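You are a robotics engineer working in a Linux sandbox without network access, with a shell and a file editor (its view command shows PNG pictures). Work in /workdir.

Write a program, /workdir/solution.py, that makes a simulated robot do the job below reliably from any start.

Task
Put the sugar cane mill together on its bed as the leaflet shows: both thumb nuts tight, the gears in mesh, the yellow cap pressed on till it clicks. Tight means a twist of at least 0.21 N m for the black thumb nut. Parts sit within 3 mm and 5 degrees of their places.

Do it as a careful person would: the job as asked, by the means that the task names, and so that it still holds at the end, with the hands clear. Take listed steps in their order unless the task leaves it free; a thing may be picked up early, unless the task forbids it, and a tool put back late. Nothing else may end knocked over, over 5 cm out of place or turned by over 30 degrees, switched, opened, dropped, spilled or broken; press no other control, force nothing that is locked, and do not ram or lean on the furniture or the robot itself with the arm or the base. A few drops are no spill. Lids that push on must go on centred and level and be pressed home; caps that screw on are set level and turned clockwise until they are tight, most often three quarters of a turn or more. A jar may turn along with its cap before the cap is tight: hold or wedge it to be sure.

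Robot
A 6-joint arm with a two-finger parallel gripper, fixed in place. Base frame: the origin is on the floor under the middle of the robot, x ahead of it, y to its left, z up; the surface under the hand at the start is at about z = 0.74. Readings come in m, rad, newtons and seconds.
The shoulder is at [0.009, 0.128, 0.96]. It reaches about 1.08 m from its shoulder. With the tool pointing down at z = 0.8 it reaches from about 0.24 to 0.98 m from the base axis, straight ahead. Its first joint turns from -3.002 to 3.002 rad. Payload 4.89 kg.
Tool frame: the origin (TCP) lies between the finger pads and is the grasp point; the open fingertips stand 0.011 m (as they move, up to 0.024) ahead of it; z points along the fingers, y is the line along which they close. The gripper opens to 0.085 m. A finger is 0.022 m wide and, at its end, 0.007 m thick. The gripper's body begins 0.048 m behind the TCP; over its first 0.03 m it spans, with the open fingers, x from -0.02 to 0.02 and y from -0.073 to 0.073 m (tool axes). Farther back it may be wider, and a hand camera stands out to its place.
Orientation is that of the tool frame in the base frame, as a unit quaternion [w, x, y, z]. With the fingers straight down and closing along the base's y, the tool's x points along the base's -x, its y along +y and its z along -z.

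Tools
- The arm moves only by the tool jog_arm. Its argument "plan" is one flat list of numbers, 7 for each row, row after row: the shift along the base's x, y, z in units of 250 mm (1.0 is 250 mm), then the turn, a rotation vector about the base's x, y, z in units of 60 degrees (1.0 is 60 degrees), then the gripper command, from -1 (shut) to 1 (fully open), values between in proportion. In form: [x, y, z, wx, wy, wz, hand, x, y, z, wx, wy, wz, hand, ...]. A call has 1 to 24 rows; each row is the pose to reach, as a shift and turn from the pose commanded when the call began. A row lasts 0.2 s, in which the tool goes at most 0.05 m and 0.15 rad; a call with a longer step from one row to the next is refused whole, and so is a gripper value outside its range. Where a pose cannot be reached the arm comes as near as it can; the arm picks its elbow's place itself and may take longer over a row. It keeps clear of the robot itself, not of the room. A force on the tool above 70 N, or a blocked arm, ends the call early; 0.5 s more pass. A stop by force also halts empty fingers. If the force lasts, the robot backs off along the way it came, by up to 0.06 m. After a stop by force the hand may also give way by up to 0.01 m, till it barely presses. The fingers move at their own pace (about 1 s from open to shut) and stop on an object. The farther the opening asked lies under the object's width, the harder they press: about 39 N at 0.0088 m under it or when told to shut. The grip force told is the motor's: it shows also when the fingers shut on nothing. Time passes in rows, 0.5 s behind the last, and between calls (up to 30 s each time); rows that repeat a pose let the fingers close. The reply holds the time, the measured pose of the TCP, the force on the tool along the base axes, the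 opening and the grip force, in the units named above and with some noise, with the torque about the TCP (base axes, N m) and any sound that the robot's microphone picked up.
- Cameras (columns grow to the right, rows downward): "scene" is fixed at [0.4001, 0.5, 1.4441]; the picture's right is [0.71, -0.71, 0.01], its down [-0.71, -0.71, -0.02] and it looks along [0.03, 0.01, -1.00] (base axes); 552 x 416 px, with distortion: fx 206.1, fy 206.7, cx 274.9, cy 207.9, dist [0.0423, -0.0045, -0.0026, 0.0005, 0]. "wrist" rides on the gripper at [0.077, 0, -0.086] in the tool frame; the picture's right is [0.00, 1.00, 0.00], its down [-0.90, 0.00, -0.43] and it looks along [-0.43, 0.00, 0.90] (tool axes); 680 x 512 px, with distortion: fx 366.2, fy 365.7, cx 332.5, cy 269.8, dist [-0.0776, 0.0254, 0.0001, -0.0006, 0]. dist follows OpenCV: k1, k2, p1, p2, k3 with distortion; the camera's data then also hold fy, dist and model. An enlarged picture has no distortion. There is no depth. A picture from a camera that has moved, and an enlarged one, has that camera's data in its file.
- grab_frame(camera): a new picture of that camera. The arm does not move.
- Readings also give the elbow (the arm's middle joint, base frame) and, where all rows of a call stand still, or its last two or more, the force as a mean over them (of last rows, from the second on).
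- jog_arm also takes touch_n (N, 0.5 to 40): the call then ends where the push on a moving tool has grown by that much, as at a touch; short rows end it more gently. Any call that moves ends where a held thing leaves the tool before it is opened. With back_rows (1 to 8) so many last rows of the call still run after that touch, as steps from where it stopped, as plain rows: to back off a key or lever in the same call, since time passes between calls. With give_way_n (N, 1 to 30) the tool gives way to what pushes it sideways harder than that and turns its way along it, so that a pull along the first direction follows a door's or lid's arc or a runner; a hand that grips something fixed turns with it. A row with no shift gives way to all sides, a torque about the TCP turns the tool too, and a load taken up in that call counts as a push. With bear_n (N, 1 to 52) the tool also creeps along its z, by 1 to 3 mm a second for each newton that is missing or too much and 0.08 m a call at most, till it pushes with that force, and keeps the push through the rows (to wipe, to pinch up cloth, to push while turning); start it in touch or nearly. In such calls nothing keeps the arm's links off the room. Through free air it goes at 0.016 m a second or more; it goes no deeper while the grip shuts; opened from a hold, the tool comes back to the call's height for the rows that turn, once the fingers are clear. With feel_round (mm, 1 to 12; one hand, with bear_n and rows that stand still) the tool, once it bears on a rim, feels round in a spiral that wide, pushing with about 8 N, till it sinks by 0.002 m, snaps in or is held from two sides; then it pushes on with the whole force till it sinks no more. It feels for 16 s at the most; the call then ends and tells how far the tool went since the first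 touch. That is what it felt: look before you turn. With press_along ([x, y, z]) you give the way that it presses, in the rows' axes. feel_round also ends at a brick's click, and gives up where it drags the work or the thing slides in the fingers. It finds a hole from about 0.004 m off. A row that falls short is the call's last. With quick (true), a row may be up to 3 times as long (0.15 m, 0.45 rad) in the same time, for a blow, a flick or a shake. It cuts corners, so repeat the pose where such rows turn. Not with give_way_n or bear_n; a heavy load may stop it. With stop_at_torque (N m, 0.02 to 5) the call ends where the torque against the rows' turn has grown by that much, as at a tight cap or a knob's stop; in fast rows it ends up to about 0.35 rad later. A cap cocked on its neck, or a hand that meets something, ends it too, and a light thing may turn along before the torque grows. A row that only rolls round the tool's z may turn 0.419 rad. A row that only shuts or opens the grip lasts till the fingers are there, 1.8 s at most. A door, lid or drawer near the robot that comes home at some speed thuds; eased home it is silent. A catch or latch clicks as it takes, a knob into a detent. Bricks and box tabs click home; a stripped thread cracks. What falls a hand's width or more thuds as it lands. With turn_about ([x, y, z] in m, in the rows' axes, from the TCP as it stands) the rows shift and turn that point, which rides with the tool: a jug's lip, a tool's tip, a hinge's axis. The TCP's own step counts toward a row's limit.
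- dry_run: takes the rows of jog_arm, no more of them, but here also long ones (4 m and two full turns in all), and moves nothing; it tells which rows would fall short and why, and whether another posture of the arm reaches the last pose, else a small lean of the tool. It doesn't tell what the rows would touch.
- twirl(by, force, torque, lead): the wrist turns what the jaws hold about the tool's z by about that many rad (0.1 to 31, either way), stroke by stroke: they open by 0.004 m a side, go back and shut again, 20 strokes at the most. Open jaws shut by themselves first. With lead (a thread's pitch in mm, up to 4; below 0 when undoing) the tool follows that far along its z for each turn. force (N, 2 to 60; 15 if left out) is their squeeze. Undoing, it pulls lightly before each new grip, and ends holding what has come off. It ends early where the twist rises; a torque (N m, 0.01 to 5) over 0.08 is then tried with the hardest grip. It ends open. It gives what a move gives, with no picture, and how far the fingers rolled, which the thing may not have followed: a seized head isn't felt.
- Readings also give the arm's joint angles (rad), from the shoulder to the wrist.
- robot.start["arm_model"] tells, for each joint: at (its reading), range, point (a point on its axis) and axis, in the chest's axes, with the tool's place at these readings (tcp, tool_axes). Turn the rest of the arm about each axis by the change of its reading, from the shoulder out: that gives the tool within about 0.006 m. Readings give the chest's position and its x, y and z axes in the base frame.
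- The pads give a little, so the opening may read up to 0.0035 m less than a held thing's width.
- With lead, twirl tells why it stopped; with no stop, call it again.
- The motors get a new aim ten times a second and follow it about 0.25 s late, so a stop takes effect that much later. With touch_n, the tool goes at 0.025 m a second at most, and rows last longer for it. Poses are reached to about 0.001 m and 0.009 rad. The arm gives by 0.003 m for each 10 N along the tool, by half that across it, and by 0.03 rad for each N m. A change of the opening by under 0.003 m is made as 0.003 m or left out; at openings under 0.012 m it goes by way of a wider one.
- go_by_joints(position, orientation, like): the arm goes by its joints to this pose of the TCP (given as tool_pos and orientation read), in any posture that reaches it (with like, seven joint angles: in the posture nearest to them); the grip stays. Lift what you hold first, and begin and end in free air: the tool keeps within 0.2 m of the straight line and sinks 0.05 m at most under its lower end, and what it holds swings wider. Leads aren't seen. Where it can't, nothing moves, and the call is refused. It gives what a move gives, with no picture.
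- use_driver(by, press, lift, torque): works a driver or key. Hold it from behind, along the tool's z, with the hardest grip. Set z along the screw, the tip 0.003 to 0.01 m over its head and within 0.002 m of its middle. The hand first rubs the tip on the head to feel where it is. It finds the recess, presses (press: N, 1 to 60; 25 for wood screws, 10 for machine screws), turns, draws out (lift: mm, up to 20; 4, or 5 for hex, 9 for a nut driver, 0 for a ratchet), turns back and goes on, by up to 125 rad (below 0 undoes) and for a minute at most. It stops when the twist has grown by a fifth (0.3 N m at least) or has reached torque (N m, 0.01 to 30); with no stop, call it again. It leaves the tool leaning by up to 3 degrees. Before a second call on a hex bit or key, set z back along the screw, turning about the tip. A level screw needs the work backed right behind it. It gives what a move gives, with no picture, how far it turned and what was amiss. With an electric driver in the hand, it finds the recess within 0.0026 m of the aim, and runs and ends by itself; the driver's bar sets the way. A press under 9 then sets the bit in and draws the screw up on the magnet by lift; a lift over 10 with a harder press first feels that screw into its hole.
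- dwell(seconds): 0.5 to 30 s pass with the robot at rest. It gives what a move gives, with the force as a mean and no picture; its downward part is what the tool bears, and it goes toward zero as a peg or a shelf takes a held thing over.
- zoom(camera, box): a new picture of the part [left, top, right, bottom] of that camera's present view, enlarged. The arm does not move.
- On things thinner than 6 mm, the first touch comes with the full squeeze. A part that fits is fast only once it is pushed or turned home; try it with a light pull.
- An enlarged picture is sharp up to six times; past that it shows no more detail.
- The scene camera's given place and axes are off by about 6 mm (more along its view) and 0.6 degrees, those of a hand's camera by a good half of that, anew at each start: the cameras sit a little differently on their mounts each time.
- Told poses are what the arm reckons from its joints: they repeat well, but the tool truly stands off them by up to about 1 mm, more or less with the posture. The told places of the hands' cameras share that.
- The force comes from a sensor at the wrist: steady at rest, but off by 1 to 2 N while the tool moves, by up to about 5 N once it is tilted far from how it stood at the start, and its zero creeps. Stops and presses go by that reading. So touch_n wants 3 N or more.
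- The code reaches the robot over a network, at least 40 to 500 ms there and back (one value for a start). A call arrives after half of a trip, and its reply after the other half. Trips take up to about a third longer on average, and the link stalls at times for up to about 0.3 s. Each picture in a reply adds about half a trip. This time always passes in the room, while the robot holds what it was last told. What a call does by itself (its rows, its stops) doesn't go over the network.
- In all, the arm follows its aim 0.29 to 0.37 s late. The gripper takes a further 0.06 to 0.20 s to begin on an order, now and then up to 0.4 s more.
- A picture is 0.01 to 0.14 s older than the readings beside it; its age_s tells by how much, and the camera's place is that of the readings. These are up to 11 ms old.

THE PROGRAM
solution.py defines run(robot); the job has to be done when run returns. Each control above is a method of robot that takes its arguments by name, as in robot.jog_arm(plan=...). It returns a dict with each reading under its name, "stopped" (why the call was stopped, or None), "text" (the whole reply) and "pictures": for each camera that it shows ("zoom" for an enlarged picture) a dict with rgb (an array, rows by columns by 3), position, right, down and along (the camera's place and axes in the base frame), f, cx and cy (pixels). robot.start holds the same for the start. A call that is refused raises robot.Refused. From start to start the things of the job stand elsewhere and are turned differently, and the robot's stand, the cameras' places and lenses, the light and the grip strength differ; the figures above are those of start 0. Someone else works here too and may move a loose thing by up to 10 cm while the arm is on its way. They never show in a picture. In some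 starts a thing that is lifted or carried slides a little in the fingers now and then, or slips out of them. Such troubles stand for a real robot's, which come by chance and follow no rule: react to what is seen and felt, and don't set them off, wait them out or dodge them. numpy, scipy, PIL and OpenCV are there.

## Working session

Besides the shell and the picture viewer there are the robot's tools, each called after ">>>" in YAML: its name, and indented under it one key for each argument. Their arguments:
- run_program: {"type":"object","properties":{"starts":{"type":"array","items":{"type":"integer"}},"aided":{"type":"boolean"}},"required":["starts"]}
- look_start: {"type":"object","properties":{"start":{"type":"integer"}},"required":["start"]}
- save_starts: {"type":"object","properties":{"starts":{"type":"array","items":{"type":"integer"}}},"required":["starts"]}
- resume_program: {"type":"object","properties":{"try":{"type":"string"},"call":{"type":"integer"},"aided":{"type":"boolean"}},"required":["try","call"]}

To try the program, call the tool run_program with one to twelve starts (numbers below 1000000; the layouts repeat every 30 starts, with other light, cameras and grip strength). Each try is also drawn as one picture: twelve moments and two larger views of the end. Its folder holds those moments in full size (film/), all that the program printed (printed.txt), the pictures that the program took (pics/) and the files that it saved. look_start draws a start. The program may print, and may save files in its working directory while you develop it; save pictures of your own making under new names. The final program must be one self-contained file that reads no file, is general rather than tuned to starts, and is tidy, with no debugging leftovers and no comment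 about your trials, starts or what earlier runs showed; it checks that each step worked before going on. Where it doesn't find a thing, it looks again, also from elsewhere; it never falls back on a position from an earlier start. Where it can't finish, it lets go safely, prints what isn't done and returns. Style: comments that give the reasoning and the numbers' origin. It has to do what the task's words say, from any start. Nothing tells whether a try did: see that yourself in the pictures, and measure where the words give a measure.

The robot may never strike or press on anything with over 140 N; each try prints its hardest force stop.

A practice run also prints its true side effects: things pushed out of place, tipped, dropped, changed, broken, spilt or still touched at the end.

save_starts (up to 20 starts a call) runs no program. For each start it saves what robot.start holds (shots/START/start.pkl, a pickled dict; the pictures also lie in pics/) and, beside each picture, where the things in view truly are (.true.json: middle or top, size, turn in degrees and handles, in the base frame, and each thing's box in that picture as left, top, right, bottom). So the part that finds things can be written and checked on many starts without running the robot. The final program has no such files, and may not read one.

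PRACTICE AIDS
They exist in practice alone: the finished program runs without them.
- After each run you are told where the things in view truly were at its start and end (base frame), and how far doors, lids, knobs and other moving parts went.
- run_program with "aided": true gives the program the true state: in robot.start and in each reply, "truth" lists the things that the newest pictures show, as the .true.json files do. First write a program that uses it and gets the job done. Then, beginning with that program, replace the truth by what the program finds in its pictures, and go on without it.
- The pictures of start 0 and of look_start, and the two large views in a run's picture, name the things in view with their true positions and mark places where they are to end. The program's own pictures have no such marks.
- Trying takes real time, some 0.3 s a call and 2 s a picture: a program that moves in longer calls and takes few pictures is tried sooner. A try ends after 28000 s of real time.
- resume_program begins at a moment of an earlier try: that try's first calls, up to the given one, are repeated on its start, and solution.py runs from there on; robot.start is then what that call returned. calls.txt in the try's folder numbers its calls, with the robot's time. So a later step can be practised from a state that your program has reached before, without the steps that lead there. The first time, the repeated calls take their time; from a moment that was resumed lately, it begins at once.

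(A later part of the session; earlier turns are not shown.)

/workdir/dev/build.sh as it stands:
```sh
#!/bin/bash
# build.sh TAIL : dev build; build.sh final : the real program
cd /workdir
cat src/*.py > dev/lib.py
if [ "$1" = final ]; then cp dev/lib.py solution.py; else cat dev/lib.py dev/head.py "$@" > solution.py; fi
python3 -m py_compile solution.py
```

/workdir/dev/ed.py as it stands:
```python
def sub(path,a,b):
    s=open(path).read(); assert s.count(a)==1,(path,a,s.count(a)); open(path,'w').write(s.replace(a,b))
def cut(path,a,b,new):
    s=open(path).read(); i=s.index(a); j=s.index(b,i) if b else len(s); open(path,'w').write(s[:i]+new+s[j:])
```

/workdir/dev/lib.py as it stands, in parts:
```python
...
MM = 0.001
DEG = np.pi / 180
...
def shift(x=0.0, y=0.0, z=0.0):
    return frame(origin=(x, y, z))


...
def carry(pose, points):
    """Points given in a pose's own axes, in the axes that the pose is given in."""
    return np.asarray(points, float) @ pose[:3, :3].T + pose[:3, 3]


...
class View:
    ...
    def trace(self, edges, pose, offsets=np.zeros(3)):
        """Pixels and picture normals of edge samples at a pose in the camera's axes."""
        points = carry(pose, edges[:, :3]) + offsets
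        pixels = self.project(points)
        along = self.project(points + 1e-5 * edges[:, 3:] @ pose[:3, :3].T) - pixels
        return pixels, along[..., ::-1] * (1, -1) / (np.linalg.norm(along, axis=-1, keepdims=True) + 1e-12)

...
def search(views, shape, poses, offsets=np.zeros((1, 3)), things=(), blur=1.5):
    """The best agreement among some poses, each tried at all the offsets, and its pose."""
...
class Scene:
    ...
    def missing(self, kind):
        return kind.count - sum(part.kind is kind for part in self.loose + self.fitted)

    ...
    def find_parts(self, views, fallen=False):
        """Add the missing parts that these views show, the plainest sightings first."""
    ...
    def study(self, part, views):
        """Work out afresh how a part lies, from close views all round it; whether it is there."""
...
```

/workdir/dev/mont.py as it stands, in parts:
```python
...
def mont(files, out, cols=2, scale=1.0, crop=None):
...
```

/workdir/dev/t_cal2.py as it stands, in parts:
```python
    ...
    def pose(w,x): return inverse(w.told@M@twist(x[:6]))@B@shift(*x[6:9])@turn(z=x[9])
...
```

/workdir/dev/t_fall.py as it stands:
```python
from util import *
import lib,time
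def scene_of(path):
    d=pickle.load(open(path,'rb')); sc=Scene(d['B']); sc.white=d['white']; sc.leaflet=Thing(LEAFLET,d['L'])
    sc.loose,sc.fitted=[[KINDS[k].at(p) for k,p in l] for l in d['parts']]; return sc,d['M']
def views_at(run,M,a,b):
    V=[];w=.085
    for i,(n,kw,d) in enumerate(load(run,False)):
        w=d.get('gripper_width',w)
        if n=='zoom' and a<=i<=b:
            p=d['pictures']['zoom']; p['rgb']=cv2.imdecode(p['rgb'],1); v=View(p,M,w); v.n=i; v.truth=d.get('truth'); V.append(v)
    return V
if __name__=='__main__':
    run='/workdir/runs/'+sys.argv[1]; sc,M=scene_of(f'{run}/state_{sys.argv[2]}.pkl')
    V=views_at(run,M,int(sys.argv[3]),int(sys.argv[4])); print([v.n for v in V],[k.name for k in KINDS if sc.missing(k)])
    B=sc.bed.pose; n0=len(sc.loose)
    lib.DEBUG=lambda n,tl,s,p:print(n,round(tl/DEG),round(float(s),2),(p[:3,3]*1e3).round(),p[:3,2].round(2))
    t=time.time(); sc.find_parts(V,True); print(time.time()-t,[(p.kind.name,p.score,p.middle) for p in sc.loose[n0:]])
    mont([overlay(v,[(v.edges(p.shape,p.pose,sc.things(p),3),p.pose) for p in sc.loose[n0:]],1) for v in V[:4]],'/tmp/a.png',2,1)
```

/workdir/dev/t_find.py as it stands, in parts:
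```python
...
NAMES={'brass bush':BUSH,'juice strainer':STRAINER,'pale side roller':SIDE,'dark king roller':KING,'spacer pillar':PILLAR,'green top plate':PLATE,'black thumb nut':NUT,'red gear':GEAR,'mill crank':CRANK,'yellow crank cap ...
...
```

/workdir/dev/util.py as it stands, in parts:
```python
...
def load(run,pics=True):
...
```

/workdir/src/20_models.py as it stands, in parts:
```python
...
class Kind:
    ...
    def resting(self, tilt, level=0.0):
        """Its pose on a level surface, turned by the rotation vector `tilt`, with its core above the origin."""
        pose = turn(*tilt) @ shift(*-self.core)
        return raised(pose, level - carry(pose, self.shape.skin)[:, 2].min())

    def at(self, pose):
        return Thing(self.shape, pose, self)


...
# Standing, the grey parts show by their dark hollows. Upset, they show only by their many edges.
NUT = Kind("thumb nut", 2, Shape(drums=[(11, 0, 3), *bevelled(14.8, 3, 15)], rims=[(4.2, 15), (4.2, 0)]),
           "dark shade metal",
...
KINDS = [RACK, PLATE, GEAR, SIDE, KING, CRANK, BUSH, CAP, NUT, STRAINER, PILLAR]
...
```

>>> run_program:
  starts: [2,3,13,8]
  aided: true

```text
start 2: the program ran to its end; ended at 1362 s after 378 calls; force stops 0; side effects: none; picture: runs/016_start2/film.png
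truly, at the start (base frame, m): brass bush middle [0.508, -0.236, 0.75], turned 14.0 degrees; pale side roller middle [0.839, -0.191, 0.794], turned -177.0 degrees; red gear middle [0.393, -0.295, 0.751], turned 11.0 degrees; brass bush middle [0.691, -0.269, 0.75], turned -87.0 degrees; dark king roller middle [0.717, -0.086, 0.806], turned -137.0 degrees; red gear middle [0.439, -0.146, 0.751], turned -93.0 degrees; brass bush middle [0.784, 0.102, 0.75], turned -177.0 degrees; pale side roller middle [0.621, -0.039, 0.794], turned 110.0 degrees; red gear middle [0.574, -0.434, 0.751], turned -173.0 degrees; juice strainer middle [0.741, 0.054, 0.75], turned 48.0 degrees; spacer pillar middle [0.713, 0.095, 0.775], turned -50.0 degrees; spacer pillar middle [0.623, 0.054, 0.775], turned -128.0 degrees; green top plate middle [0.466, -0.539, 0.745], turned 132.0 degrees; mill crank middle [0.542, -0.096, 0.769], turned 127.0 degrees; black thumb nut middle [0.334, -0.23, 0.747], turned 162.0 degrees; black thumb nut middle [0.269, -0.516, 0.747], turned 49.0 degrees
truly, at the end (base frame, m): brass bush middle [0.508, -0.236, 0.75], turned 14.0 degrees; pale side roller middle [0.839, -0.191, 0.794], turned -177.0 degrees; red gear middle [0.393, -0.295, 0.751], turned 11.0 degrees; brass bush middle [0.87, 0.144, 0.75], turned -54.0 degrees; dark king roller middle [0.355, -0.654, 0.806], turned 29.0 degrees; red gear middle [0.439, -0.146, 0.751], turned -93.0 degrees; brass bush middle [0.784, 0.102, 0.75], turned -177.0 degrees; pale side roller middle [0.621, -0.039, 0.794], turned 110.0 degrees; red gear middle [0.574, -0.434, 0.751], turned -173.0 degrees; juice strainer middle [0.741, 0.054, 0.75], turned 50.0 degrees; spacer pillar middle [0.713, 0.095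, 0.775], turned -50.0 degrees; spacer pillar middle [0.725, -0.038, 0.751], turned -93.0 degrees; green top plate middle [0.466, -0.539, 0.745], turned 132.0 degrees; mill crank middle [0.542, -0.096, 0.769], turned 127.0 degrees; black thumb nut middle [0.643, -0.352, 0.747], turned -46.0 degrees; black thumb nut middle [0.269, -0.516, 0.747], turned 49.0 degrees
cap: a move ended early: out of reach
RECOVERED cap 40
bush: dropped on purpose
RECOVERED bush 132
thumb nut: dropped on purpose
FAILED thumb nut no room
pillar: dropped on purpose
FAILED pillar pillar: no success in 10 goes
Not fitted: strainer, bush, bush, bush, king roller, side roller, side roller, pillar, pillar, top plate, thumb nut, thumb nut, gear, gear, gear, crank, cap
time 1361.5 calls 378

start 3: the program ran to its end; ended at 411 s after 129 calls; force stops 0; side effects: none; picture: runs/016_start3/film.png
truly, at the start (base frame, m): brass bush middle [0.163, 0.733, 0.75], turned -43.0 degrees; pale side roller middle [0.484, 0.747, 0.794], turned -175.0 degrees; red gear middle [0.69, 0.134, 0.751], turned -141.0 degrees; brass bush middle [0.254, 0.585, 0.75], turned 67.0 degrees; dark king roller middle [0.581, 0.472, 0.806], turned 96.0 degrees; red gear middle [0.634, 0.21, 0.751], turned 76.0 degrees; brass bush middle [0.503, 0.593, 0.75], turned -12.0 degrees; pale side roller middle [0.251, 0.433, 0.794], turned 28.0 degrees; red gear middle [0.513, 0.279, 0.751], turned -147.0 degrees; juice strainer middle [0.153, 0.612, 0.75], turned -78.0 degrees; spacer pillar middle [0.467, 0.235, 0.775], turned 122.0 degrees; spacer pillar middle [0.349, 0.466, 0.775], turned 85.0 degrees; green top plate middle [0.837, 0.209, 0.745], turned 114.0 degrees; mill crank middle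 [0.365, 0.326, 0.769], turned 68.0 degrees; black thumb nut middle [0.554, 0.178, 0.747], turned 116.0 degrees; black thumb nut middle [0.633, 0.072, 0.747], turned 5.0 degrees
truly, at the end (base frame, m): brass bush middle [0.163, 0.733, 0.75], turned -43.0 degrees; pale side roller middle [0.484, 0.747, 0.794], turned -175.0 degrees; red gear middle [0.69, 0.134, 0.751], turned -141.0 degrees; brass bush middle [0.254, 0.585, 0.75], turned 67.0 degrees; dark king roller middle [0.581, 0.472, 0.806], turned 96.0 degrees; red gear middle [0.634, 0.21, 0.751], turned 76.0 degrees; brass bush middle [0.18, 0.514, 0.75], turned -86.0 degrees; pale side roller middle [0.251, 0.433, 0.794], turned 28.0 degrees; red gear middle [0.513, 0.279, 0.751], turned -147.0 degrees; juice strainer middle [0.153, 0.612, 0.75], turned -78.0 degrees; spacer pillar middle [0.467, 0.235, 0.775], turned 122.0 degrees; spacer pillar middle [0.349, 0.466, 0.775], turned 85.0 degrees; green top plate middle [0.837, 0.209, 0.745], turned 114.0 degrees; mill crank middle [0.365, 0.326, 0.769], turned 68.0 degrees; black thumb nut middle [0.552, 0.188, 0.747], turned 129.0 degrees; black thumb nut middle [0.633, 0.072, 0.747], turned 5.0 degrees
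bush: a move ended early: stopped in row 6: the held thing left the tool; the commanded pose is now the measured one
RECOVERED bush 241
thumb nut: dropped on purpose
thumb nut: no clear way was found
FAILED thumb nut not found
cap: no clear way was found
cap: no clear way was found
cap: no clear way was found
cap: no clear way was found
cap: no clear way was found
cap: no clear way was found
cap: no clear way was found
cap: no clear way was found
cap: no clear way was found
cap: no clear way was found
FAILED cap cap: no success in 10 goes
gear: no clear way was found
gear: no clear way was found
gear: no clear way was found
gear: no clear way was found
gear: no clear way was found
gear: no clear way was found
gear: no clear way was found
gear: no clear way was found
gear: no clear way was found
gear: no clear way was found
FAILED gear gear: no success in 10 goes
pillar: no clear way was found
pillar: no clear way was found
pillar: no clear way was found
pillar: no clear way was found
pillar: no clear way was found
pillar: no clear way was found
pillar: no clear way was found
pillar: no clear way was found
pillar: no clear way was found
pillar: no clear way was found
FAILED pillar pillar: no success in 10 goes
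strainer: no clear way was found
strainer: no clear way was found
strainer: no clear way was found
strainer: no clear way was found
strainer: no clear way was found
strainer: no clear way was found
strainer: no clear way was found
strainer: no clear way was found
strainer: no clear way was found
strainer: no clear way was found
FAILED strainer strainer: no success in 10 goes
Not fitted: strainer, bush, bush, bush, king roller, side roller, side roller, pillar, pillar, top plate, thumb nut, thumb nut, gear, gear, gear, crank, cap
time 411.1 calls 129

start 13: the program ran to its end; ended at 629 s after 184 calls; force stops 0; side effects: none; picture: runs/016_start13/film.png
truly, at the start (base frame, m): brass bush middle [0.203, 0.826, 0.75], turned -90.0 degrees; pale side roller middle [0.029, 0.763, 0.794], turned 21.0 degrees; red gear middle [0.392, 0.457, 0.751], turned 50.0 degrees; brass bush middle [0.273, 0.72, 0.75], turned -34.0 degrees; dark king roller middle [0.398, 0.894, 0.806], turned 90.0 degrees; red gear middle [0.728, 0.531, 0.751], turned 13.0 degrees; brass bush middle [0.243, 0.988, 0.75], turned -125.0 degrees; pale side roller middle [0.493, 0.754, 0.794], turned -39.0 degrees; red gear middle [0.514, 0.419, 0.751], turned -24.0 degrees; juice strainer middle [0.062, 0.906, 0.75], turned -6.0 degrees; spacer pillar middle [0.162, 0.618, 0.775], turned -18.0 degrees; spacer pillar middle [0.351, 0.98, 0.775], turned -1.0 degrees; green top plate middle [0.692, 0.404, 0.745], turned -42.0 degrees; mill crank middle [0.315, 0.568, 0.769], turned 74.0 degrees; black thumb nut middle [0.777, 0.449, 0.747], turned -58.0 degrees; black thumb nut middle [0.644, 0.27, 0.747], turned -180.0 degrees
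truly, at the end (base frame, m): brass bush middle [0.203, 0.826, 0.75], turned -90.0 degrees; pale side roller middle [0.029, 0.763, 0.794], turned 21.0 degrees; red gear middle [0.392, 0.457, 0.751], turned 50.0 degrees; brass bush middle [0.273, 0.72, 0.75], turned -34.0 degrees; dark king roller middle [0.398, 0.894, 0.806], turned 90.0 degrees; red gear middle [0.728, 0.531, 0.751], turned 13.0 degrees; brass bush middle [0.243, 0.988, 0.75], turned -125.0 degrees; pale side roller middle [0.493, 0.754, 0.794], turned -39.0 degrees; red gear middle [0.514, 0.419, 0.751], turned -24.0 degrees; juice strainer middle [0.529, 0.303, 0.75], turned 100.0 degrees; spacer pillar middle [0.162, 0.676, 0.775], turned -147.0 degrees; spacer pillar middle [0.351, 0.98, 0.775], turned -1.0 degrees; green top plate middle [0.692, 0.404, 0.745], turned -42.0 degrees; mill crank middle [0.315, 0.568, 0.769], turned 74.0 degrees; black thumb nut middle [0.555, 0.703, 0.747], turned 0.0 degrees; black thumb nut middle [0.644, 0.27, 0.747], turned -180.0 degrees
thumb nut: a move ended early: stopped in row 19: the held thing left the tool; the commanded pose is now the measured one
RECOVERED thumb nut 108
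pillar: dropped on purpose
RECOVERED pillar 161
strainer: dropped on purpose
RECOVERED strainer 233
Not fitted: strainer, bush, bush, bush, king roller, side roller, side roller, pillar, pillar, top plate, thumb nut, thumb nut, gear, gear, gear, crank, cap
time 628.7 calls 184

start 8: the program ran to its end; ended at 776 s after 220 calls; force stops 0; side effects: cane cap on the floor; picture: runs/016_start8/film.png
truly, at the start (base frame, m): brass bush middle [0.323, 0.629, 0.75], turned -52.0 degrees; pale side roller middle [0.55, 0.776, 0.794], turned -116.0 degrees; red gear middle [0.626, 0.408, 0.751], turned 5.0 degrees; brass bush middle [0.628, 0.74, 0.75], turned 169.0 degrees; dark king roller middle [0.205, 0.724, 0.806], turned 112.0 degrees; red gear middle [0.744, 0.303, 0.751], turned 165.0 degrees; brass bush middle [0.429, 0.561, 0.75], turned -71.0 degrees; pale side roller middle [0.148, 0.845, 0.794], turned -132.0 degrees; red gear middle [0.663, 0.226, 0.751], turned -110.0 degrees; juice strainer middle [0.367, 0.697, 0.75], turned 5.0 degrees; spacer pillar middle [0.141, 0.966, 0.775], turned 145.0 degrees; spacer pillar middle [0.127, 0.71, 0.775], turned -170.0 degrees; green top plate middle [0.914, 0.279, 0.745], turned 75.0 degrees; mill crank middle [0.458, 0.41, 0.769], turned -51.0 degrees; black thumb nut middle [0.612, 0.282, 0.747], turned -46.0 degrees; black thumb nut middle [0.721, 0.485, 0.747], turned 81.0 degrees
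truly, at the end (base frame, m): brass bush middle [0.323, 0.629, 0.75], turned -52.0 degrees; pale side roller middle [0.55, 0.776, 0.794], turned -116.0 degrees; red gear middle [0.626, 0.408, 0.751], turned 5.0 degrees; brass bush middle [0.628, 0.74, 0.75], turned 169.0 degrees; dark king roller middle [0.205, 0.724, 0.806], turned 112.0 degrees; red gear middle [0.744, 0.303, 0.751], turned 165.0 degrees; brass bush middle [0.374, 0.533, 0.75], turned 56.0 degrees; pale side roller middle [0.148, 0.845, 0.794], turned -132.0 degrees; red gear middle [0.663, 0.226, 0.751], turned -110.0 degrees; juice strainer middle [0.367, 0.697, 0.75], turned 5.0 degrees; spacer pillar middle [0.141, 0.966, 0.775], turned 145.0 degrees; spacer pillar middle [0.127, 0.71, 0.775], turned -170.0 degrees; green top plate middle [0.914, 0.279, 0.745], turned 75.0 degrees; mill crank middle [0.458, 0.41, 0.769], turned -51.0 degrees; black thumb nut middle [0.612, 0.282, 0.747], turned -46.0 degrees; black thumb nut middle [0.731, 0.451, 0.747], turned 78.0 degrees
bush: dropped on purpose
RECOVERED bush 191
thumb nut: dropped on purpose
FAILED thumb nut no room
cap: dropped on purpose
RECOVERED cap 202
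Not fitted: strainer, bush, bush, bush, king roller, side roller, side roller, pillar, pillar, top plate, thumb nut, thumb nut, gear, gear, gear, crank, cap
time 776.4 calls 220
```

```bash
cd /workdir; for s in 2; do echo ==== $s; awk '/=== DROP|take <|!!/{f=1} f' runs/016_start$s/trace.txt | grep -v "confirm [a-z ]* 0\.[6-9]" | cut -c1-190 | head -120; done
```

```text
==== 2
[  42    121] take <cap at [ 332. -212.  -27.] worth 6.0 lean 0 w 22 open 34 slide 0 lifts True goal_up True> 
[  48    136]    grip -> (22.0, 23.7, array([-0.4, -0.1, -0.1, -0.1, -0. ,  0.2]))
[  50    141] put_down [ 485. -155.  -34.] 
[  52    144]       in hand [0.73, 0.69, 0.67] 0.73 [-0.2 -0.  -0.3  0.   0.   0. ]
[  54    149]    carry_over -> [-0.4  0.6  4.3 -0.1  0.3  0.2]
[  55    151]       touch after 3.9 of 12.3 at 3.0 N
[  57    155] inspect <cap [ 485. -156.  -26.] tilt 0> 
[  61    161]    check -> (True, '<cap [ 485. -155.  -26.] tilt 0>')
[  61    161]          no truth
[  61    161] === RECOVERED cap
[  61    161] inspect <bush [-48.  59. -24.] tilt 0> 
[  64    170]    check -> (True, '<bush [-48.  59. -24.] tilt 0>')
[  64    170]          truth off [-0.9 -0.6  0.7] tilt 0
[  64    170] take <bush at [-48.  59. -24.] worth 2.3 lean 0 w 28 open 35 slide 25 lifts True goal_up True> 
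[  70    188]    grip -> (27.2, 21.1, array([ 0.2, -0.3,  0.1, -0.1, -0.2, -0.2]))
[  73    201] === DROP bush table 37 [-461. -105.   54.]
[  77    208] take_stock [-461. -105.   54.] 
[  91    264]       confirm study [(0.94, 0), (0.94, 0), (0.89, 0), (0.75, 7), (0.49, 36), (0.47, 30)] 0.94 [ 0.2  0.1  0.6 -0.   0.  -0. ]
[  91    264]    check -> (True, '<bush [-467. -107.  -23.] tilt 0>')
[  91    264]          truth off [-1.  -0.3  1.3] tilt 0
[  91    264]    take_stock -> []
[  91    264] inspect <bush [-467. -107.  -23.] tilt 0> 
[  94    301]    check -> (True, '<bush [-467. -107.  -24.] tilt 0>')
[  94    301]          truth off [-1.  -0.4  0.9] tilt 0
[  94    301] === RECOVERED bush
[  94    301] inspect <thumb nut [ 176. -221.  -27.] tilt 0> 
[  98    311]    check -> (True, '<thumb nut [ 176. -221.  -27.] tilt 0>')
[  98    311]          truth off [ 0.1 -0.4  1.1] tilt 0
[  98    311] take <thumb nut at [ 176. -221.  -27.] worth 6.0 lean 0 w 30 open 42 slide 0 lifts True goal_up True> 
[ 104    325]    grip -> (29.3, 22.5, array([-0.5,  0. ,  0.2, -0.1,  0. , -0.1]))
[ 105    329] === DROP thumb nut bed 38 [ 52. -41.  66.]
[ 109    337] take_stock [ 52. -41.  66.] 
[ 125    403]       confirm study [(0.85, 0), (0.85, 0), (0.67, 180), (0.48, 170), (0.47, 20), (0.37, 160)] 0.85 [ 0.5 -0.6 -2.3  0.  -0.1 -0. ]
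[ 125    403]    check -> (True, '<thumb nut [ 44.  84. -29.] tilt 0>')
[ 125    403]          truth off [-0.2 -0.5 -1.8] tilt 180
[ 125    403]    take_stock -> []
[ 125    403] inspect <thumb nut [ 44.  84. -29.] tilt 0> 
[ 128    439]    check -> (True, '<thumb nut [ 44.  84. -30.] tilt 0>')
[ 128    439]          truth off [-0.3 -0.7 -2. ] tilt 180
[ 128    439] make_way <thumb nut [ 44.  84. -30.] tilt 0> 0.0015 
[ 128    439] make_way <thumb nut [ 44.  84. -30.] tilt 0> 0.0002 
[ 128    439] === FAILED thumb nut no room
[ 128    439] inspect <pillar [-229. -217.    1.] tilt 0> 
[ 130    450]       confirm pillar 0.58 [-0.4 -0.3  0.  -0.   0.   0. ]
[ 131    450]    check -> (True, '<pillar [-229. -218.    1.] tilt 0>')
[ 131    450]          truth off [-0.6  0.1  0.4] tilt 0
[ 131    450] take <pillar at [-229. -218.    1.] worth 6.0 lean 0 w 22 open 34 slide 0 lifts True goal_up True> 
[ 137    468]    grip -> (21.7, 21.9, array([ 0.1, -0. , -0.6, -0.4, -0.1,  0.1]))
[ 138    471] === DROP pillar table 20 [-236. -180.   53.]
[ 142    479] take_stock [-236. -180.   53.] 
[ 158    542]       confirm study [(0.77, 90), (0.7, 90)] 0.73 [-0.3  0.1  0.1  0.2  0.  -0. ]
[ 158    542]    check -> (True, '<pillar [-224.  -88.  -23.] tilt 90>')
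[ 158    542]          truth off [-0.6 -0.6  0.9] tilt 90
[ 158    542]    take_stock -> []
[ 158    542] inspect <pillar [-224.  -88.  -23.] tilt 90> 
[ 168    600]       confirm study [(0.76, 90), (0.69, 90)] 0.72 [-0.3 -0.  -0.  -0.1  0.   0. ]
[ 168    600]    check -> (True, '<pillar [-224.  -88.  -22.] tilt 90>')
[ 168    600]          truth off [-0.6 -0.6  1.1] tilt 90
[ 168    600] make_way <pillar [-224.  -88.  -22.] tilt 90> 0.0015 
[ 168    600] take <king roller at [-196.  -52.   32.] worth 6.0 lean 0 w 46 open 58 slide 0 lifts True goal_up True> 
[ 175    637]    grip -> (46.0, 24.4, array([ 0.3,  0.1,  0.4, -0. ,  0.3,  0.3]))
[ 175    637] put_down [461.  92. -34.] 
[ 179    660]       in hand [0.82, 0.76, 0.75] 0.82 [ 0.2 -0.3  0.2 -0.  -0.  -0.1]
[ 181    666]    carry_over -> [-0.   0.4  3.9  0.2  0.1 -0.2]
[ 182    668]       touch after 4.1 of 11.9 at 3.0 N
[ 184    673] inspect <pillar [-224.  -88.  -22.] tilt 90> 
[ 195    710]       confirm study [(0.78, 90), (0.74, 90)] 0.77 [ 0.1  0.1 -0.   0.   0.1  0. ]
[ 195    710]    check -> (True, '<pillar [-224.  -88.  -23.] tilt 90>')
[ 195    710]          truth off [-0.6 -0.7  0.9] tilt 90
[ 195    710] make_way <pillar [-224.  -88.  -23.] tilt 90> 0.0015 
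[ 195    710] take <pillar at [-224.  -88.  -23.] worth 5.8 lean 10 w 22 open 34 slide 0 lifts True goal_up False> 
[ 202    749]    grip -> (21.7, 22.4, array([ 0.1, -0.5, -0. ,  0.2, -0.1, -0. ]))
[ 202    749] put_down [-260.  -55.  -23.] 
[ 204    751]       in hand [0.48, 0.44, 0.32] 0.48 [-0.2 -0.   0.3 -0.   0.1  0. ]
[ 206    756]    carry_over -> [-4.   0.3 -1.  -0.2  0.   0.1]
[ 207    759]       touch after 3.5 of 12.0 at 3.0 N
[ 209    763] inspect <pillar [-237.  -80.  -23.] tilt 90> 
[ 219    798]       confirm study [(0.73, 90), (0.7, 90)] 0.73 [-0.   1.4  0.3 -0.2  0.1 -0. ]
[ 219    798]    check -> (True, '<pillar [-236.  -79.  -23.] tilt 90>')
[ 219    798]          truth off [-0.6 -0.6  1. ] tilt 90
[ 219    798] make_way <pillar [-236.  -79.  -23.] tilt 90> 0.0015 
[ 219    798] take <pillar at [-236.  -79.  -23.] worth 5.8 lean 10 w 22 open 34 slide 0 lifts True goal_up False> 
[ 226    834]    grip -> (22.0, 22.5, array([ 0.6, -0.1,  0.1, -0.1,  0.1,  0.1]))
[ 226    834] put_down [-260.  -55.  -23.] 
[ 228    836]       in hand [0.49, 0.43, 0.38] 0.49 [ 0.1  0.   0.  -0.1  0.  -0. ]
[ 230    840]    carry_over -> [-4.1  0.4  0.3  0.2 -0.4  0.1]
[ 231    843]       touch after 3.9 of 12.1 at 3.0 N
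[ 233    847] inspect <pillar [-236.  -81.  -23.] tilt 90> 
[ 243    882]       confirm study [(0.74, 90), (0.72, 90)] 0.75 [-0.1 -1.8 -0.1  0.1  0.2 -0. ]
[ 243    882]    check -> (True, '<pillar [-238.  -82.  -23.] tilt 90>')
[ 243    882]          truth off [-0.3 -0.9  0.9] tilt 90
[ 243    882] make_way <pillar [-238.  -82.  -23.] tilt 90> 0.0015 
[ 243    882] take <pillar at [-238.  -82.  -23.] worth 5.8 lean 10 w 22 open 34 slide 0 lifts True goal_up False> 
[ 250    914]    grip -> (21.3, 24.1, array([ 0.3,  0.4, -0.5,  0.1, -0.1,  0.2]))
[ 250    914] put_down [-260.  -55.  -23.] 
[ 252    916]       in hand [0.46, 0.41, 0.35] 0.46 [ 0.1  0.  -0.2 -0.   0.1 -0.1]
[ 254    921]    carry_over -> [-3.5 -0.2 -0.1 -0.1 -0.   0.2]
[ 255    924]       touch after 3.1 of 11.5 at 3.0 N
[ 257    928] inspect <pillar [-237.  -81.  -23.] tilt 90> 
[ 267    962]       confirm study [(0.77, 90), (0.72, 90), (0.35, 80)] 0.75 [ 0.1  0.2 -0.2  0.1  0.1 -0. ]
[ 267    962]    check -> (True, '<pillar [-237.  -81.  -23.] tilt 90>')
[ 267    962]          truth off [-0.  -0.6  0.7] tilt 90
[ 267    962] make_way <pillar [-237.  -81.  -23.] tilt 90> 0.0015 
[ 267    962] take <pillar at [-237.  -81.  -23.] worth 5.8 lean 10 w 22 open 34 slide 0 lifts True goal_up False> 
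[ 274   1000]    grip -> (21.3, 22.2, array([ 0.6,  0.2,  0.4,  0. ,  0.1, -0. ]))
[ 274   1000] put_down [-260.  -55.  -23.] 
[ 276   1002]       in hand [0.48, 0.43, 0.35] 0.48 [ 0.2 -0.1 -0.  -0.   0.1 -0.1]
[ 278   1007]    carry_over -> [-4.6 -1.2 -0.1 -0.2 -0.   0. ]
[ 279   1010]       touch after 4.1 of 12.6 at 3.0 N
[ 281   1014] inspect <pillar [-237.  -81.  -23.] tilt 90> 
[ 291   1048]       confirm study [(0.77, 90), (0.71, 90)] 0.74 [ 0.7  0.1 -0.2  0.3  0.  -0. ]
[ 291   1048]    check -> (True, '<pillar [-237.  -81.  -23.] tilt 90>')
[ 291   1048]          truth off [-1.  -0.7  0.3] tilt 90
[ 291   1048] make_way <pillar [-237.  -81.  -23.] tilt 90> 0.0015 
[ 291   1048] take <pillar at [-237.  -81.  -23.] worth 5.8 lean 10 w 22 open 34 slide 0 lifts True goal_up False> 
[ 298   1090]    grip -> (21.3, 21.7, array([-0.7,  0.3, -0.4,  0. , -0. , -0.2]))
[ 298   1090] put_down [-260.  -55.  -23.] 
[ 300   1092]       in hand [0.5, 0.43, 0.34] 0.5 [ 0.1 -0.2 -0.2  0.1 -0.  -0.1]
[ 302   1097]    carry_over -> [-4.3  0.1 -0.1  0.4  0.   0. ]
[ 303   1099]       touch after 4.0 of 12.3 at 3.0 N
```

```bash
cd /workdir && for s in 3 8; do echo ==== $s; awk '/=== DROP|take <|!!/{f=1} f' runs/016_start$s/trace.txt | grep -v "confirm [a-z ]* 0\.[6-9]\|in hand\|touch after\|carry_over ->\|inspect <" | cut -c1-170 | uniq | head -62; done; grep -B3 -A3 "out of reach" runs/016_start2/trace.txt | head
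```

```text
==== 3
[  45    109] take <bush at [-165.  105.  -24.] worth 6.0 lean 0 w 28 open 40 slide 0 lifts True goal_up True> 
[  51    120]    grip -> (28.1, 20.1, array([ 0.3, -0.4,  0.2,  0.3,  0. , -0.2]))
[  52    124]       ** jog_arm None stopped in row 6: the held thing left the tool; the commanded pose is now the measured one
[  54    127] take_stock [-189.   63.   19.] 
[  62    149] survey 
[  88    226]       confirm study [(0.66, 65), (0.6, 67), (0.46, 70), (0.37, 115)] 0.18 [ 1.  -1.2  1.1 -1.1  0.   1.4]
[  88    226]    check -> (True, '<bush [-183.  101.  -21.] tilt 65>')
[  88    226]          truth off [-0.4  0.1  0.4] tilt 65
[  88    226]    take_stock -> []
[  96    279]       confirm study [(0.67, 65), (0.65, 65), (0.57, 67), (0.37, 116)] 0.7 [ 0.4  0.1  0.1  0.1 -0.1 -0. ]
[  96    279]    check -> (True, '<bush [-184.  100.  -22.] tilt 65>')
[  96    279]          truth off [-0.6  0.3  0.1] tilt 65
[  96    279] make_way <bush [-184.  100.  -22.] tilt 65> 0.0015 
[  96    279] take <bush at [-184.  100.  -22.] worth 3.6 lean 25 w 28 open 35 slide 0 lifts True goal_up True> 
[ 103    326]    grip -> (28.1, 18.2, array([ 0.9,  0.1, -0.4,  0. ,  0. ,  0.2]))
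[ 103    326] put_down [-336. -180.  -34.] 
[ 114    351]    check -> (True, '<bush [-336. -179.  -24.] tilt 0>')
[ 114    351]          truth off [-0.6  0.4 -0.2] tilt 0
[ 114    351] === RECOVERED bush
[ 116    357]       confirm gear 0.59 [-0.3 -0.1 -0.   0.   0.   0.1]
[ 117    357]    check -> (True, '<thumb nut [ 166. -152.  -26.] tilt 0>')
[ 117    357]          truth off [0.3 0.4 0.3] tilt 0
[ 117    357] take <thumb nut at [ 166. -152.  -26.] worth 6.0 lean 0 w 30 open 42 slide 0 lifts True goal_up True> 
[ 123    369]    grip -> (29.1, 18.5, array([-0.3, -0.3,  0. ,  0.2,  0.1,  0.1]))
[ 124    372] === DROP thumb nut table 53 [ 162. -156.   62.]
[ 128    379] take_stock [ 162. -156.   62.] 
[ 128    379]   !! take_stock no clear way was found
[ 128    379] === FAILED thumb nut not found
[ 128    379]   !! inspect no clear way was found
[ 128    379] === FAILED cap cap: no success in 10 goes
[ 128    379]   !! inspect no clear way was found
[ 128    379] === FAILED gear gear: no success in 10 goes
[ 128    379]   !! inspect no clear way was found
[ 128    379] === FAILED pillar pillar: no success in 10 goes
[ 128    379]   !! inspect no clear way was found
[ 128    379] === FAILED strainer strainer: no success in 10 goes
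==== 8
[  43    104] take <bush at [ -44. -120.  -24.] worth 6.0 lean 0 w 28 open 40 slide 0 lifts True goal_up True> 
[  49    114]    grip -> (27.6, 26.1, array([ 0.2,  0.2, -0.1,  0.2,  0. , -0.2]))
[  50    117] === DROP bush table 53 [ -62. -180.   31.]
[  54    123] take_stock [ -62. -180.   31.] 
[  69    175]       confirm study [(0.71, 65), (0.7, 65)] 0.74 [-0.7 -0.2 -0.5 -0.2  4.4 -0. ]
[  69    175]    check -> (True, '<bush [ -57. -185.  -22.] tilt 65>')
[  69    175]          truth off [-0.3  0.5  0.5] tilt 65
[  69    175]    take_stock -> []
[  77    227]       confirm study [(0.74, 65), (0.72, 65)] 0.77 [ 0.2 -0.1  0.   0.1  0.  -0. ]
[  77    227]    check -> (True, '<bush [ -58. -185.  -22.] tilt 65>')
[  77    227]          truth off [-0.5  0.4  0.3] tilt 65
[  77    227] make_way <bush [ -58. -185.  -22.] tilt 65> 0.0015 
[  77    227] take <bush at [ -58. -185.  -22.] worth 4.1 lean 35 w 28 open 40 slide 0 lifts True goal_up True> 
[  83    271]    grip -> (27.6, 27.3, array([-0.2,  0.1, -0.6, -0. ,  0. ,  0.5]))
[  83    271] put_down [ -62. -180.  -34.] 
[  95    295]    check -> (True, '<bush [ -63. -179.  -24.] tilt 0>')
[  95    295]          truth off [-1.1  0.8  0. ] tilt 0
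[  95    295] === RECOVERED bush
[  98    300]    check -> (True, '<thumb nut [217.  33. -26.] tilt 0>')
[  98    300]          truth off [-0.1  0.4  0.8] tilt 0
[  98    300] take <thumb nut at [217.  33. -26.] worth 6.0 lean 0 w 30 open 42 slide 0 lifts True goal_up True> 
[ 104    310]    grip -> (29.6, 25.2, array([ 0.3,  0.4, -0.1,  0.4, -0.2, -0.1]))
[ 105    318] === DROP thumb nut bed 43 [-67. -15. 106.]
[ 109    324] take_stock [-67. -15. 106.] 
[ 123    377]       confirm study [(0.37, 143)] 0.32 [ 0.1  0.1 -0.8  0.4 -5.8 -0. ]
[ 123    377]    check -> (True, '<thumb nut [-47.   1.  12.] tilt 143>')
[ 123    377]          truth off [-2.3  1.1  3.1] tilt 37
[ 123    377]    take_stock -> []
[ 131    431]       confirm study [(0.4, 143), (0.37, 142)] 0.43 [0.1 0.2 0.2 0.5 0.2 0.7]
[ 131    431]    check -> (True, '<thumb nut [-47.   1.  12.] tilt 143>')
[ 131    431]          truth off [-2.3  1.2  2.9] tilt 37
[ 131    431] make_way <thumb nut [-47.   1.  12.] tilt 143> 0.0015 
[ 131    431] take <thumb nut at [-47.   1.  12.] worth -2.0 lean 24 w 30 open 37 slide 0 lifts True goal_up False> 
[ 136    477]       confirm thumb nut 0.54 [ 5.1  1.2  0.7  0.4 -0.5  0. ]
[ 139    484]    grip -> (29.6, 26.6, array([-0.2, -0.3, -1.7, -0.3,  0.2, -0.2]))
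[ 139    484] put_down [243.  16. -23.] 
[ 157    536]       confirm study [(0.83, 0), (0.64, 180), (0.43, 168), (0.41, 20)] 0.13 [-3.5 -1.4 -7.4  3.5  1.  -2.1]
[ 157    536]    check -> (True, '<thumb nut [248.  16. -30.] tilt 0>')
[ 157    536]          truth off [-0.1  0.  -2.7] tilt 180
[ 157    536] make_way <thumb nut [248.  16. -30.] tilt 0> 0.0015 
[ 157    536] make_way <thumb nut [248.  16. -30.] tilt 0> 0.0002 
[ 157    536] === FAILED thumb nut no room
[ 159    572]       confirm gear 0.58 [-0.1  0.2 -0.   0.  -0.   0.1]
[ 160    572]    check -> (True, '<cap [ 182. -188.  -26.] tilt 0>')
[ 160    572]          no truth
[ 160    572] take <cap at [ 182. -188.  -26.] worth 5.9 lean 0 w 22 open 34 slide 0 lifts True goal_up True> 
[ 166    583]    grip -> (22.0, 27.1, array([-0.2,  0.1, -0. ,  0. , -0.2, -0.1]))
[ 168    591] === DROP cap bed 63 [-52. -30. 103.]
[ 169    592]       ** jog_arm thud None
[ 172    597] take_stock [-52. -30. 103.] 
[ 181    625]       confirm gear 0.47 [ 0.2 -0.4 -0.   0.  -0.   0. ]
[ 181    625] survey 
[ 209    704]       confirm study [] 0.32 [-1.2  3.6 -0.  -0.   0.   0. ]
[ 209    704]    check -> (False, '<cap [253.  10. -15.] tilt 0>')
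[ 209    704]          no truth
[ 216    749]       confirm study [(0.37, 0)] 0.21 [-2.4  3.4 -4.1  4.9  0.  -2.8]
[ 216    749]    check -> (True, '<cap [251.  18. -15.] tilt 0>')
[ 216    749]          no truth
[ 216    749]    take_stock -> []
[ 219    773]    check -> (True, '<cap [252.  18. -15.] tilt 0>')
[ 219    773]          no truth
[ 219    773] === RECOVERED cap
```

```bash
cd /workdir/dev && cat > t_show.py <<'EOF'
from t_fall import *
run='/workdir/runs/'+sys.argv[1]; M=pickle.load(open(sorted(glob.glob(run+'/state_*'))[0],'rb'))['M']
ims=[]
for a in sys.argv[3:]:
    lo,hi=map(int,a.split('-'))
    for v in views_at(run,M,lo,hi):
        im=v.rgb[...,::-1].copy(); k=float(sys.argv[2])
        im=cv2.resize(cv2.getRectSubPix(im,(int(680*k),int(512*k)),(340,256)),(510,384),interpolation=cv2.INTER_CUBIC); im=(255*(im/255.)**.7).astype(np.uint8)
        cv2.putText(im,str(v.n),(2,14),0,.5,(255,0,0),1); ims.append(im)
mont(ims,'/tmp/a.png',3,1)
EOF
python3 t_show.py 016_start8 0.6 118-123 150-157 96-98
```

```text
(no output)
```

View /tmp/a.png

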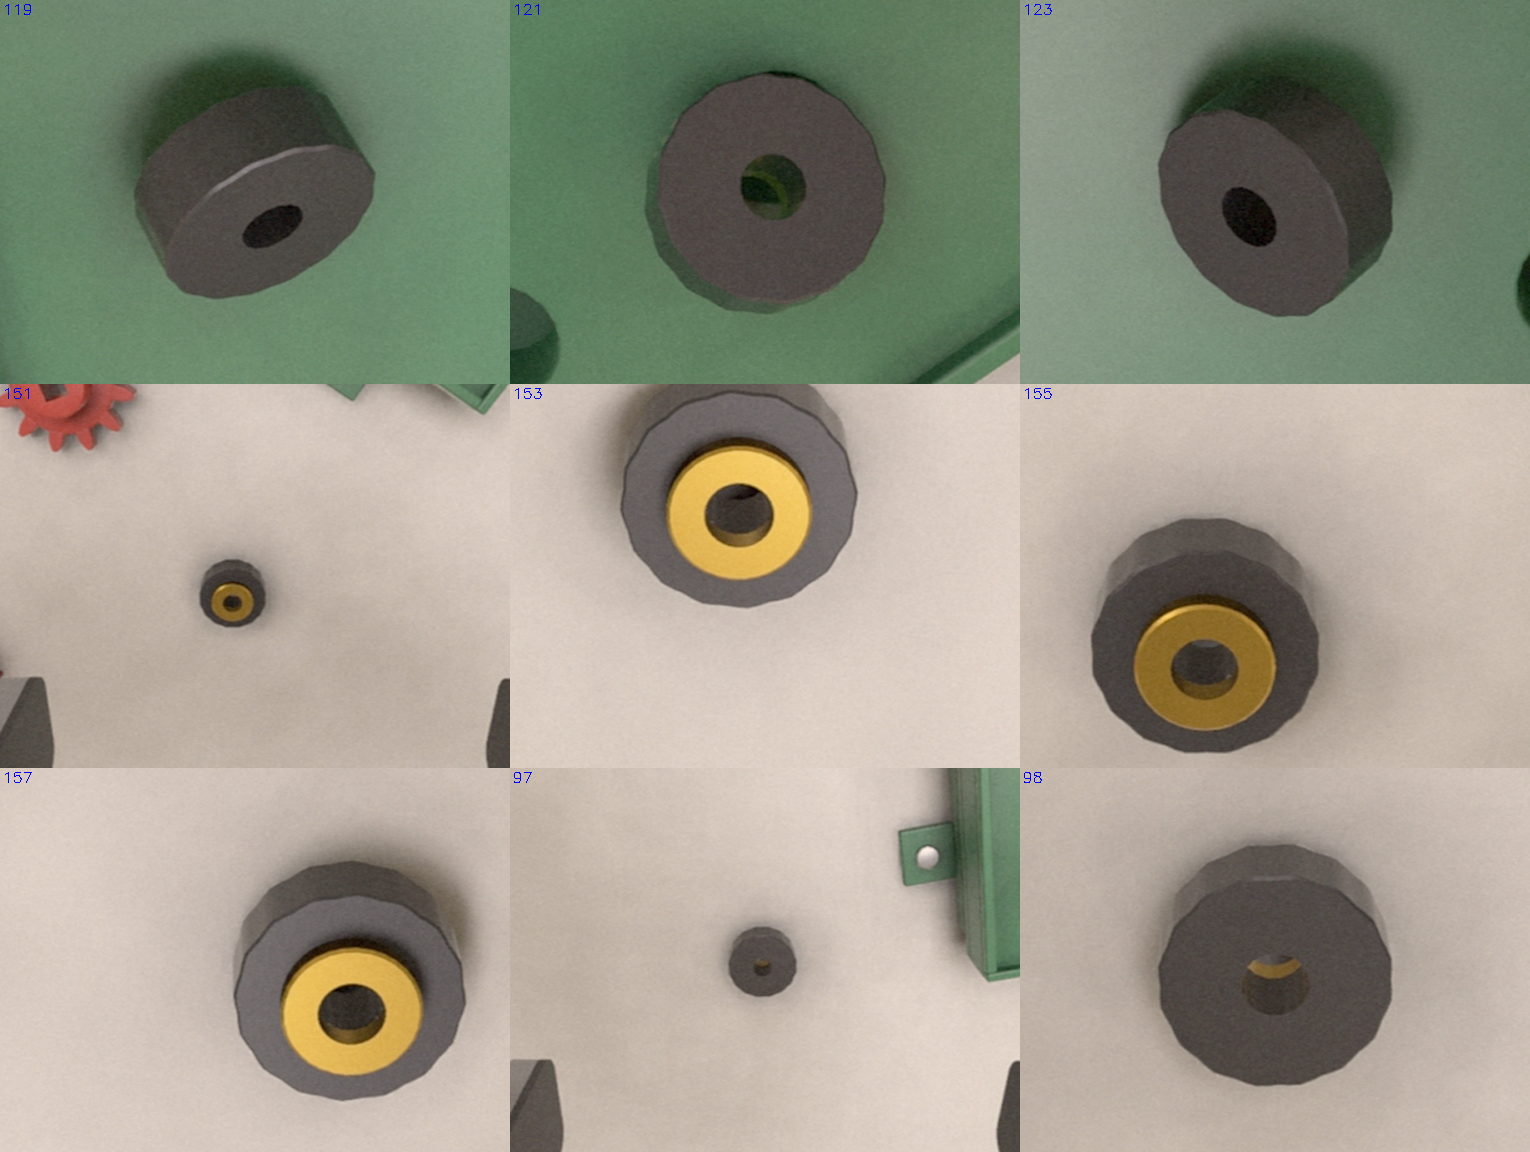

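```bash
cd /workdir/dev && sed -i 's/Shape(drums=\[(11, 0, 3), \*bevelled(14.8, 3, 15)\]/Shape(drums=[(9, 0, 3), *bevelled(14.8, 3, 15)]/' ../src/20_models.py && ./build.sh dev/tail_trace.py && cat > t_fall3.py <<'EOF'
"""finder on the near views after each loss, and study on the recorded close views"""
from t_fall import *
from t_find import NAMES
import re
def truths(V,kind): return list({tuple(np.round(t['centre'],2)):t for v in V for t in v.truth or [] if NAMES.get(t['name']) is kind}.values())
def cmp(p,V):
    T=truths(V,p.kind); tl=np.arccos(np.clip(p.pose[2,2],-1,1))/DEG
    if not T: return f'{p.kind.name} tilt {tl:.0f} at {(p.middle*1e3).round()} (no truth)'
    t=min(T,key=lambda t:np.linalg.norm(t['centre']-p.middle)); off=(p.middle-t['centre'])*1e3
    return f"{p.kind.name} tilt {tl:.0f}/{t['tilt']} off {off.round(1)}"+(' <<<<' if np.linalg.norm(off)>3 or abs(tl-t['tilt'])>8 else '')
def events(run):
    states=sorted(int(re.findall(r'state_(\d+)',f)[0]) for f in glob.glob(run+'/state_*'))
    E=[]
    for l in open(run+'/trace.txt'):
        m=re.match(r'\[ *(\d+) +\d+\] (.*)',l)
        if not m: continue
        n=int(m[1]); st=max([s for s in states if s<=n],default=None)
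        if m[2].startswith('take_stock ['): E.append(('near',n,st))
        if 'confirm study' in m[2]: E.append(['study',n,max(s for s in states if s<n) if st else None,None])
        k=re.search(r"check -> \((\w+), '<([a-z ]+) \[(.*?)\]",m[2])
        if k and E and E[-1][0]=='study' and E[-1][3] is None: E[-1][3]=(k[2],np.array(k[3].split(),float)*MM)
    return E
if __name__=='__main__':
  mode=sys.argv[1]
  for arg in sys.argv[2:]:
    name,*only=arg.split(':'); run='/workdir/runs/'+name; last=None
    for e in events(run):
        if e[2] is None or only and str(e[1]) not in only: continue
        sc,M=scene_of(f'{run}/state_{e[2]}.pkl'); t=time.time(); log=[]
        lib.DEBUG=lambda n,tl,s,p:log.append((n,round(tl/DEG),round(float(s),2),p))
        if e[0]=='near' and 'n' in mode:
            V=views_at(run,M,e[1],e[1]+16)[:3]
            if len(V)<3: continue
            n0=len(sc.loose); sc.find_parts(V,True)
            print(name,e[1],'near',round(time.time()-t),[(cmp(p,V),round(float(p.score),2)) for p in sc.loose[n0:]],'missing',[k.name for k in KINDS if sc.missing(k)],flush=True)
        elif e[0]=='study' and 's' in mode:
            kind=[k for k in KINDS if k.name==e[3][0]][0]; mid=carry(sc.bed.pose,e[3][1])
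            if not only and last is not None and np.linalg.norm(last-mid)<.004: continue
            last=mid; V=views_at(run,M,e[1]-14,e[1])[-3:]
            same=[p for p in sc.loose if p.kind is kind and np.linalg.norm(p.middle-mid)<.04]
            if same: sc.loose.remove(same[0])
            part=kind.at(shift(*mid[:2]+.004)@kind.resting((0,0,0),sc.level)); sc.loose.append(part)
            r=sc.study(part,V); print(name,e[1],'study',round(time.time()-t),r,cmp(part,V),log[-1][0][14:],flush=True)
        else: continue
        if 'v' in mode:
            for n,tl,s,p in log: print('     ',n[:12],tl,s,(p[:3,3]*1e3).round(),round(np.arccos(np.clip(p[2,2],-1,1))/DEG))
EOF
export OMP_NUM_THREADS=1; (timeout 560 python3 -u t_fall3.py ns 016_start2 016_start13 > /tmp/f1.txt 2>&1 & timeout 560 python3 -u t_fall3.py ns 016_start3 016_start8 > /tmp/f2.txt 2>&1; wait); cat /tmp/f1.txt /tmp/f2.txt
```

```text
016_start2 77 near 0 [] missing []
016_start2 91 study 0 True bush tilt 0/0 off [-1.  -0.3  1.3] [(0.94, 0)]
016_start2 109 near 0 [] missing []
016_start2 125 study 0 True thumb nut tilt 0/180 off [-0.2 -0.5 -1.9] <<<< [(0.85, 0)]
016_start2 142 near 0 [] missing []
016_start2 158 study 0 False pillar tilt 0/90 off [ 3.8  3.5 24.6] <<<< []
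016_start2 219 study 10 True pillar tilt 90/90 off [-0.6 -0.7  1. ] [(0.73, 90)]
016_start13 53 near 0 [] missing []
016_start13 67 study 0 True thumb nut tilt 0/0 off [0.2 0.6 1.5] [(0.84, 0)]
016_start13 84 near 0 [] missing []
016_start13 98 study 0 False pillar tilt 0/90 off [ 2.7  5.5 24.2] <<<< []
016_start13 138 near 0 [] missing []
016_start13 154 study 0 False strainer tilt 0/66 off [ 3.9  4.6 -6.3] <<<< []
016_start3 54 near 0 [] missing []
016_start3 88 study 42 True bush tilt 65/65 off [-0.4  0.1  0.4] [(0.65, 65), (0.56, 68), (0.45, 70), (0.37, 115)]
016_start8 54 near 0 [] missing []
016_start8 69 study 0 False bush tilt 0/65 off [ 4.   4.2 -1.8] <<<< []
016_start8 109 near 0 [] missing []
016_start8 123 study 0 False thumb nut tilt 0/37 off [  1.6   4.7 -35.3] <<<< []
016_start8 157 study 53 True thumb nut tilt 180/180 off [ 0.  -0.   0.3] [(0.87, 180), (0.83, 0), (0.83, 0), (0.42, 160), (0.42, 20)]
016_start8 172 near 0 [] missing []
016_start8 209 study 0 False cap tilt 0 at [734. 448. 748.] (no truth) []
016_start8 216 study 0 False cap tilt 0 at [738. 455. 748.] (no truth) []
```

```bash
cd /workdir/dev && python3 - <<'EOF'
from ed import *
sub('t_fall3.py',"    E=[]\n","    E=[]; took=(-1,)\n")
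sub('t_fall3.py',"""        if m[2].startswith('take_stock ['): E.append(('near',n,st))
        if 'confirm study' in m[2]: E.append(['study',n,max(s for s in states if s<n) if st else None,None])
""","""        k=re.match(r"take <([a-z ]+) at \\[(.*?)\\]",m[2])
        if k: took=(n,k[1],np.array(k[2].split(),float)*MM)
        if m[2].startswith('take_stock ['): E.append(('near',n,st,None,took))
        if 'confirm study' in m[2]: E.append(['study',n,max(s for s in states if s<n) if st else None,None,took])
""")
sub('t_fall3.py',"        lib.DEBUG=","""        if e[4][0]>=e[2]: sc.loose.remove(min((p for p in sc.loose if p.kind.name==e[4][1]),key=lambda p:np.linalg.norm(p.middle-carry(sc.bed.pose,e[4][2]))))
        lib.DEBUG=""")
sub('t_fall3.py',"if same: sc.loose.remove(same[0])","if same and not sc.missing(kind): sc.loose.remove(same[0])")
EOF
export OMP_NUM_THREADS=1; (timeout 570 python3 -u t_fall3.py ns 016_start2 016_start13 > /tmp/f1.txt 2>&1 & timeout 570 python3 -u t_fall3.py ns 016_start3 016_start8 > /tmp/f2.txt 2>&1; wait); cat /tmp/f1.txt /tmp/f2.txt
```

```text
016_start2 77 near 5 [('bush tilt 0/0 off [-1.3 -0.4  0.6]', 0.91)] missing []
016_start2 91 study 69 True bush tilt 0/0 off [-1.  -0.3  1.3] [(0.94, 0), (0.94, 0), (0.88, 0), (0.55, 11), (0.5, 35), (0.46, 31)]
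016_start2 109 near 7 [('thumb nut tilt 180/180 off [-0.2 -0.3  1.2]', 0.84)] missing []
016_start2 125 study 57 True thumb nut tilt 180/180 off [-0.1 -0.5  1.3] [(0.89, 180), (0.85, 176), (0.85, 0), (0.85, 0), (0.78, 174), (0.47, 20)]
016_start2 142 near 7 [('pillar tilt 60/90 off [  78.2 -126.8   36. ] <<<<', 0.44)] missing []
016_start2 158 study 14 True pillar tilt 90/90 off [-0.6 -0.6  0.9] [(0.76, 90)]
016_start2 219 study 10 True pillar tilt 90/90 off [-0.6 -0.7  1. ] [(0.73, 90)]
016_start13 53 near 6 [('thumb nut tilt 0/0 off [0.5 0.6 1.1]', 0.82)] missing []
016_start13 67 study 61 True thumb nut tilt 0/0 off [0.2 0.6 1.5] [(0.84, 0), (0.84, 0), (0.84, 0), (0.78, 0), (0.46, 176), (0.37, 180)]
016_start13 84 near 10 [('pillar tilt 90/90 off [-0.9  1.3  0.4]', 0.6)] missing []
016_start13 98 study 9 True pillar tilt 90/90 off [-0.9  1.2  0.6] [(0.68, 90)]
016_start13 138 near 16 [('strainer tilt 60/66 off [-0.1  2.3  1.1]', 0.51)] missing []
016_start13 154 study 92 True strainer tilt 66/66 off [-0.6  0.5  0.3] [(0.66, 66), (0.41, 113)]
016_start3 54 near 8 [] missing ['bush']
016_start3 88 study 49 True bush tilt 65/65 off [-0.4  0.1  0.4] [(0.65, 65), (0.56, 68), (0.45, 70), (0.37, 115)]
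016_start8 54 near 8 [('bush tilt 60/65 off [-0.2  0.   0.9]', 0.59)] missing []
016_start8 69 study 43 True bush tilt 65/65 off [-0.3  0.5  0.6] [(0.7, 65)]
016_start8 109 near 7 [('thumb nut tilt 0/37 off [-1.3  0.8 -1.5] <<<<', 0.58)] missing []
016_start8 123 study 42 True thumb nut tilt 37/37 off [-0.4  0.8  0.6] [(0.63, 37), (0.62, 36)]
016_start8 157 study 51 True thumb nut tilt 180/180 off [ 0.  -0.   0.3] [(0.87, 180), (0.83, 0), (0.83, 0), (0.42, 160), (0.42, 20)]
016_start8 172 near 6 [] missing ['cap']
016_start8 209 study 16 False cap tilt 0 at [734. 448. 748.] (no truth) []
016_start8 216 study 16 False cap tilt 0 at [738. 455. 748.] (no truth) []
```

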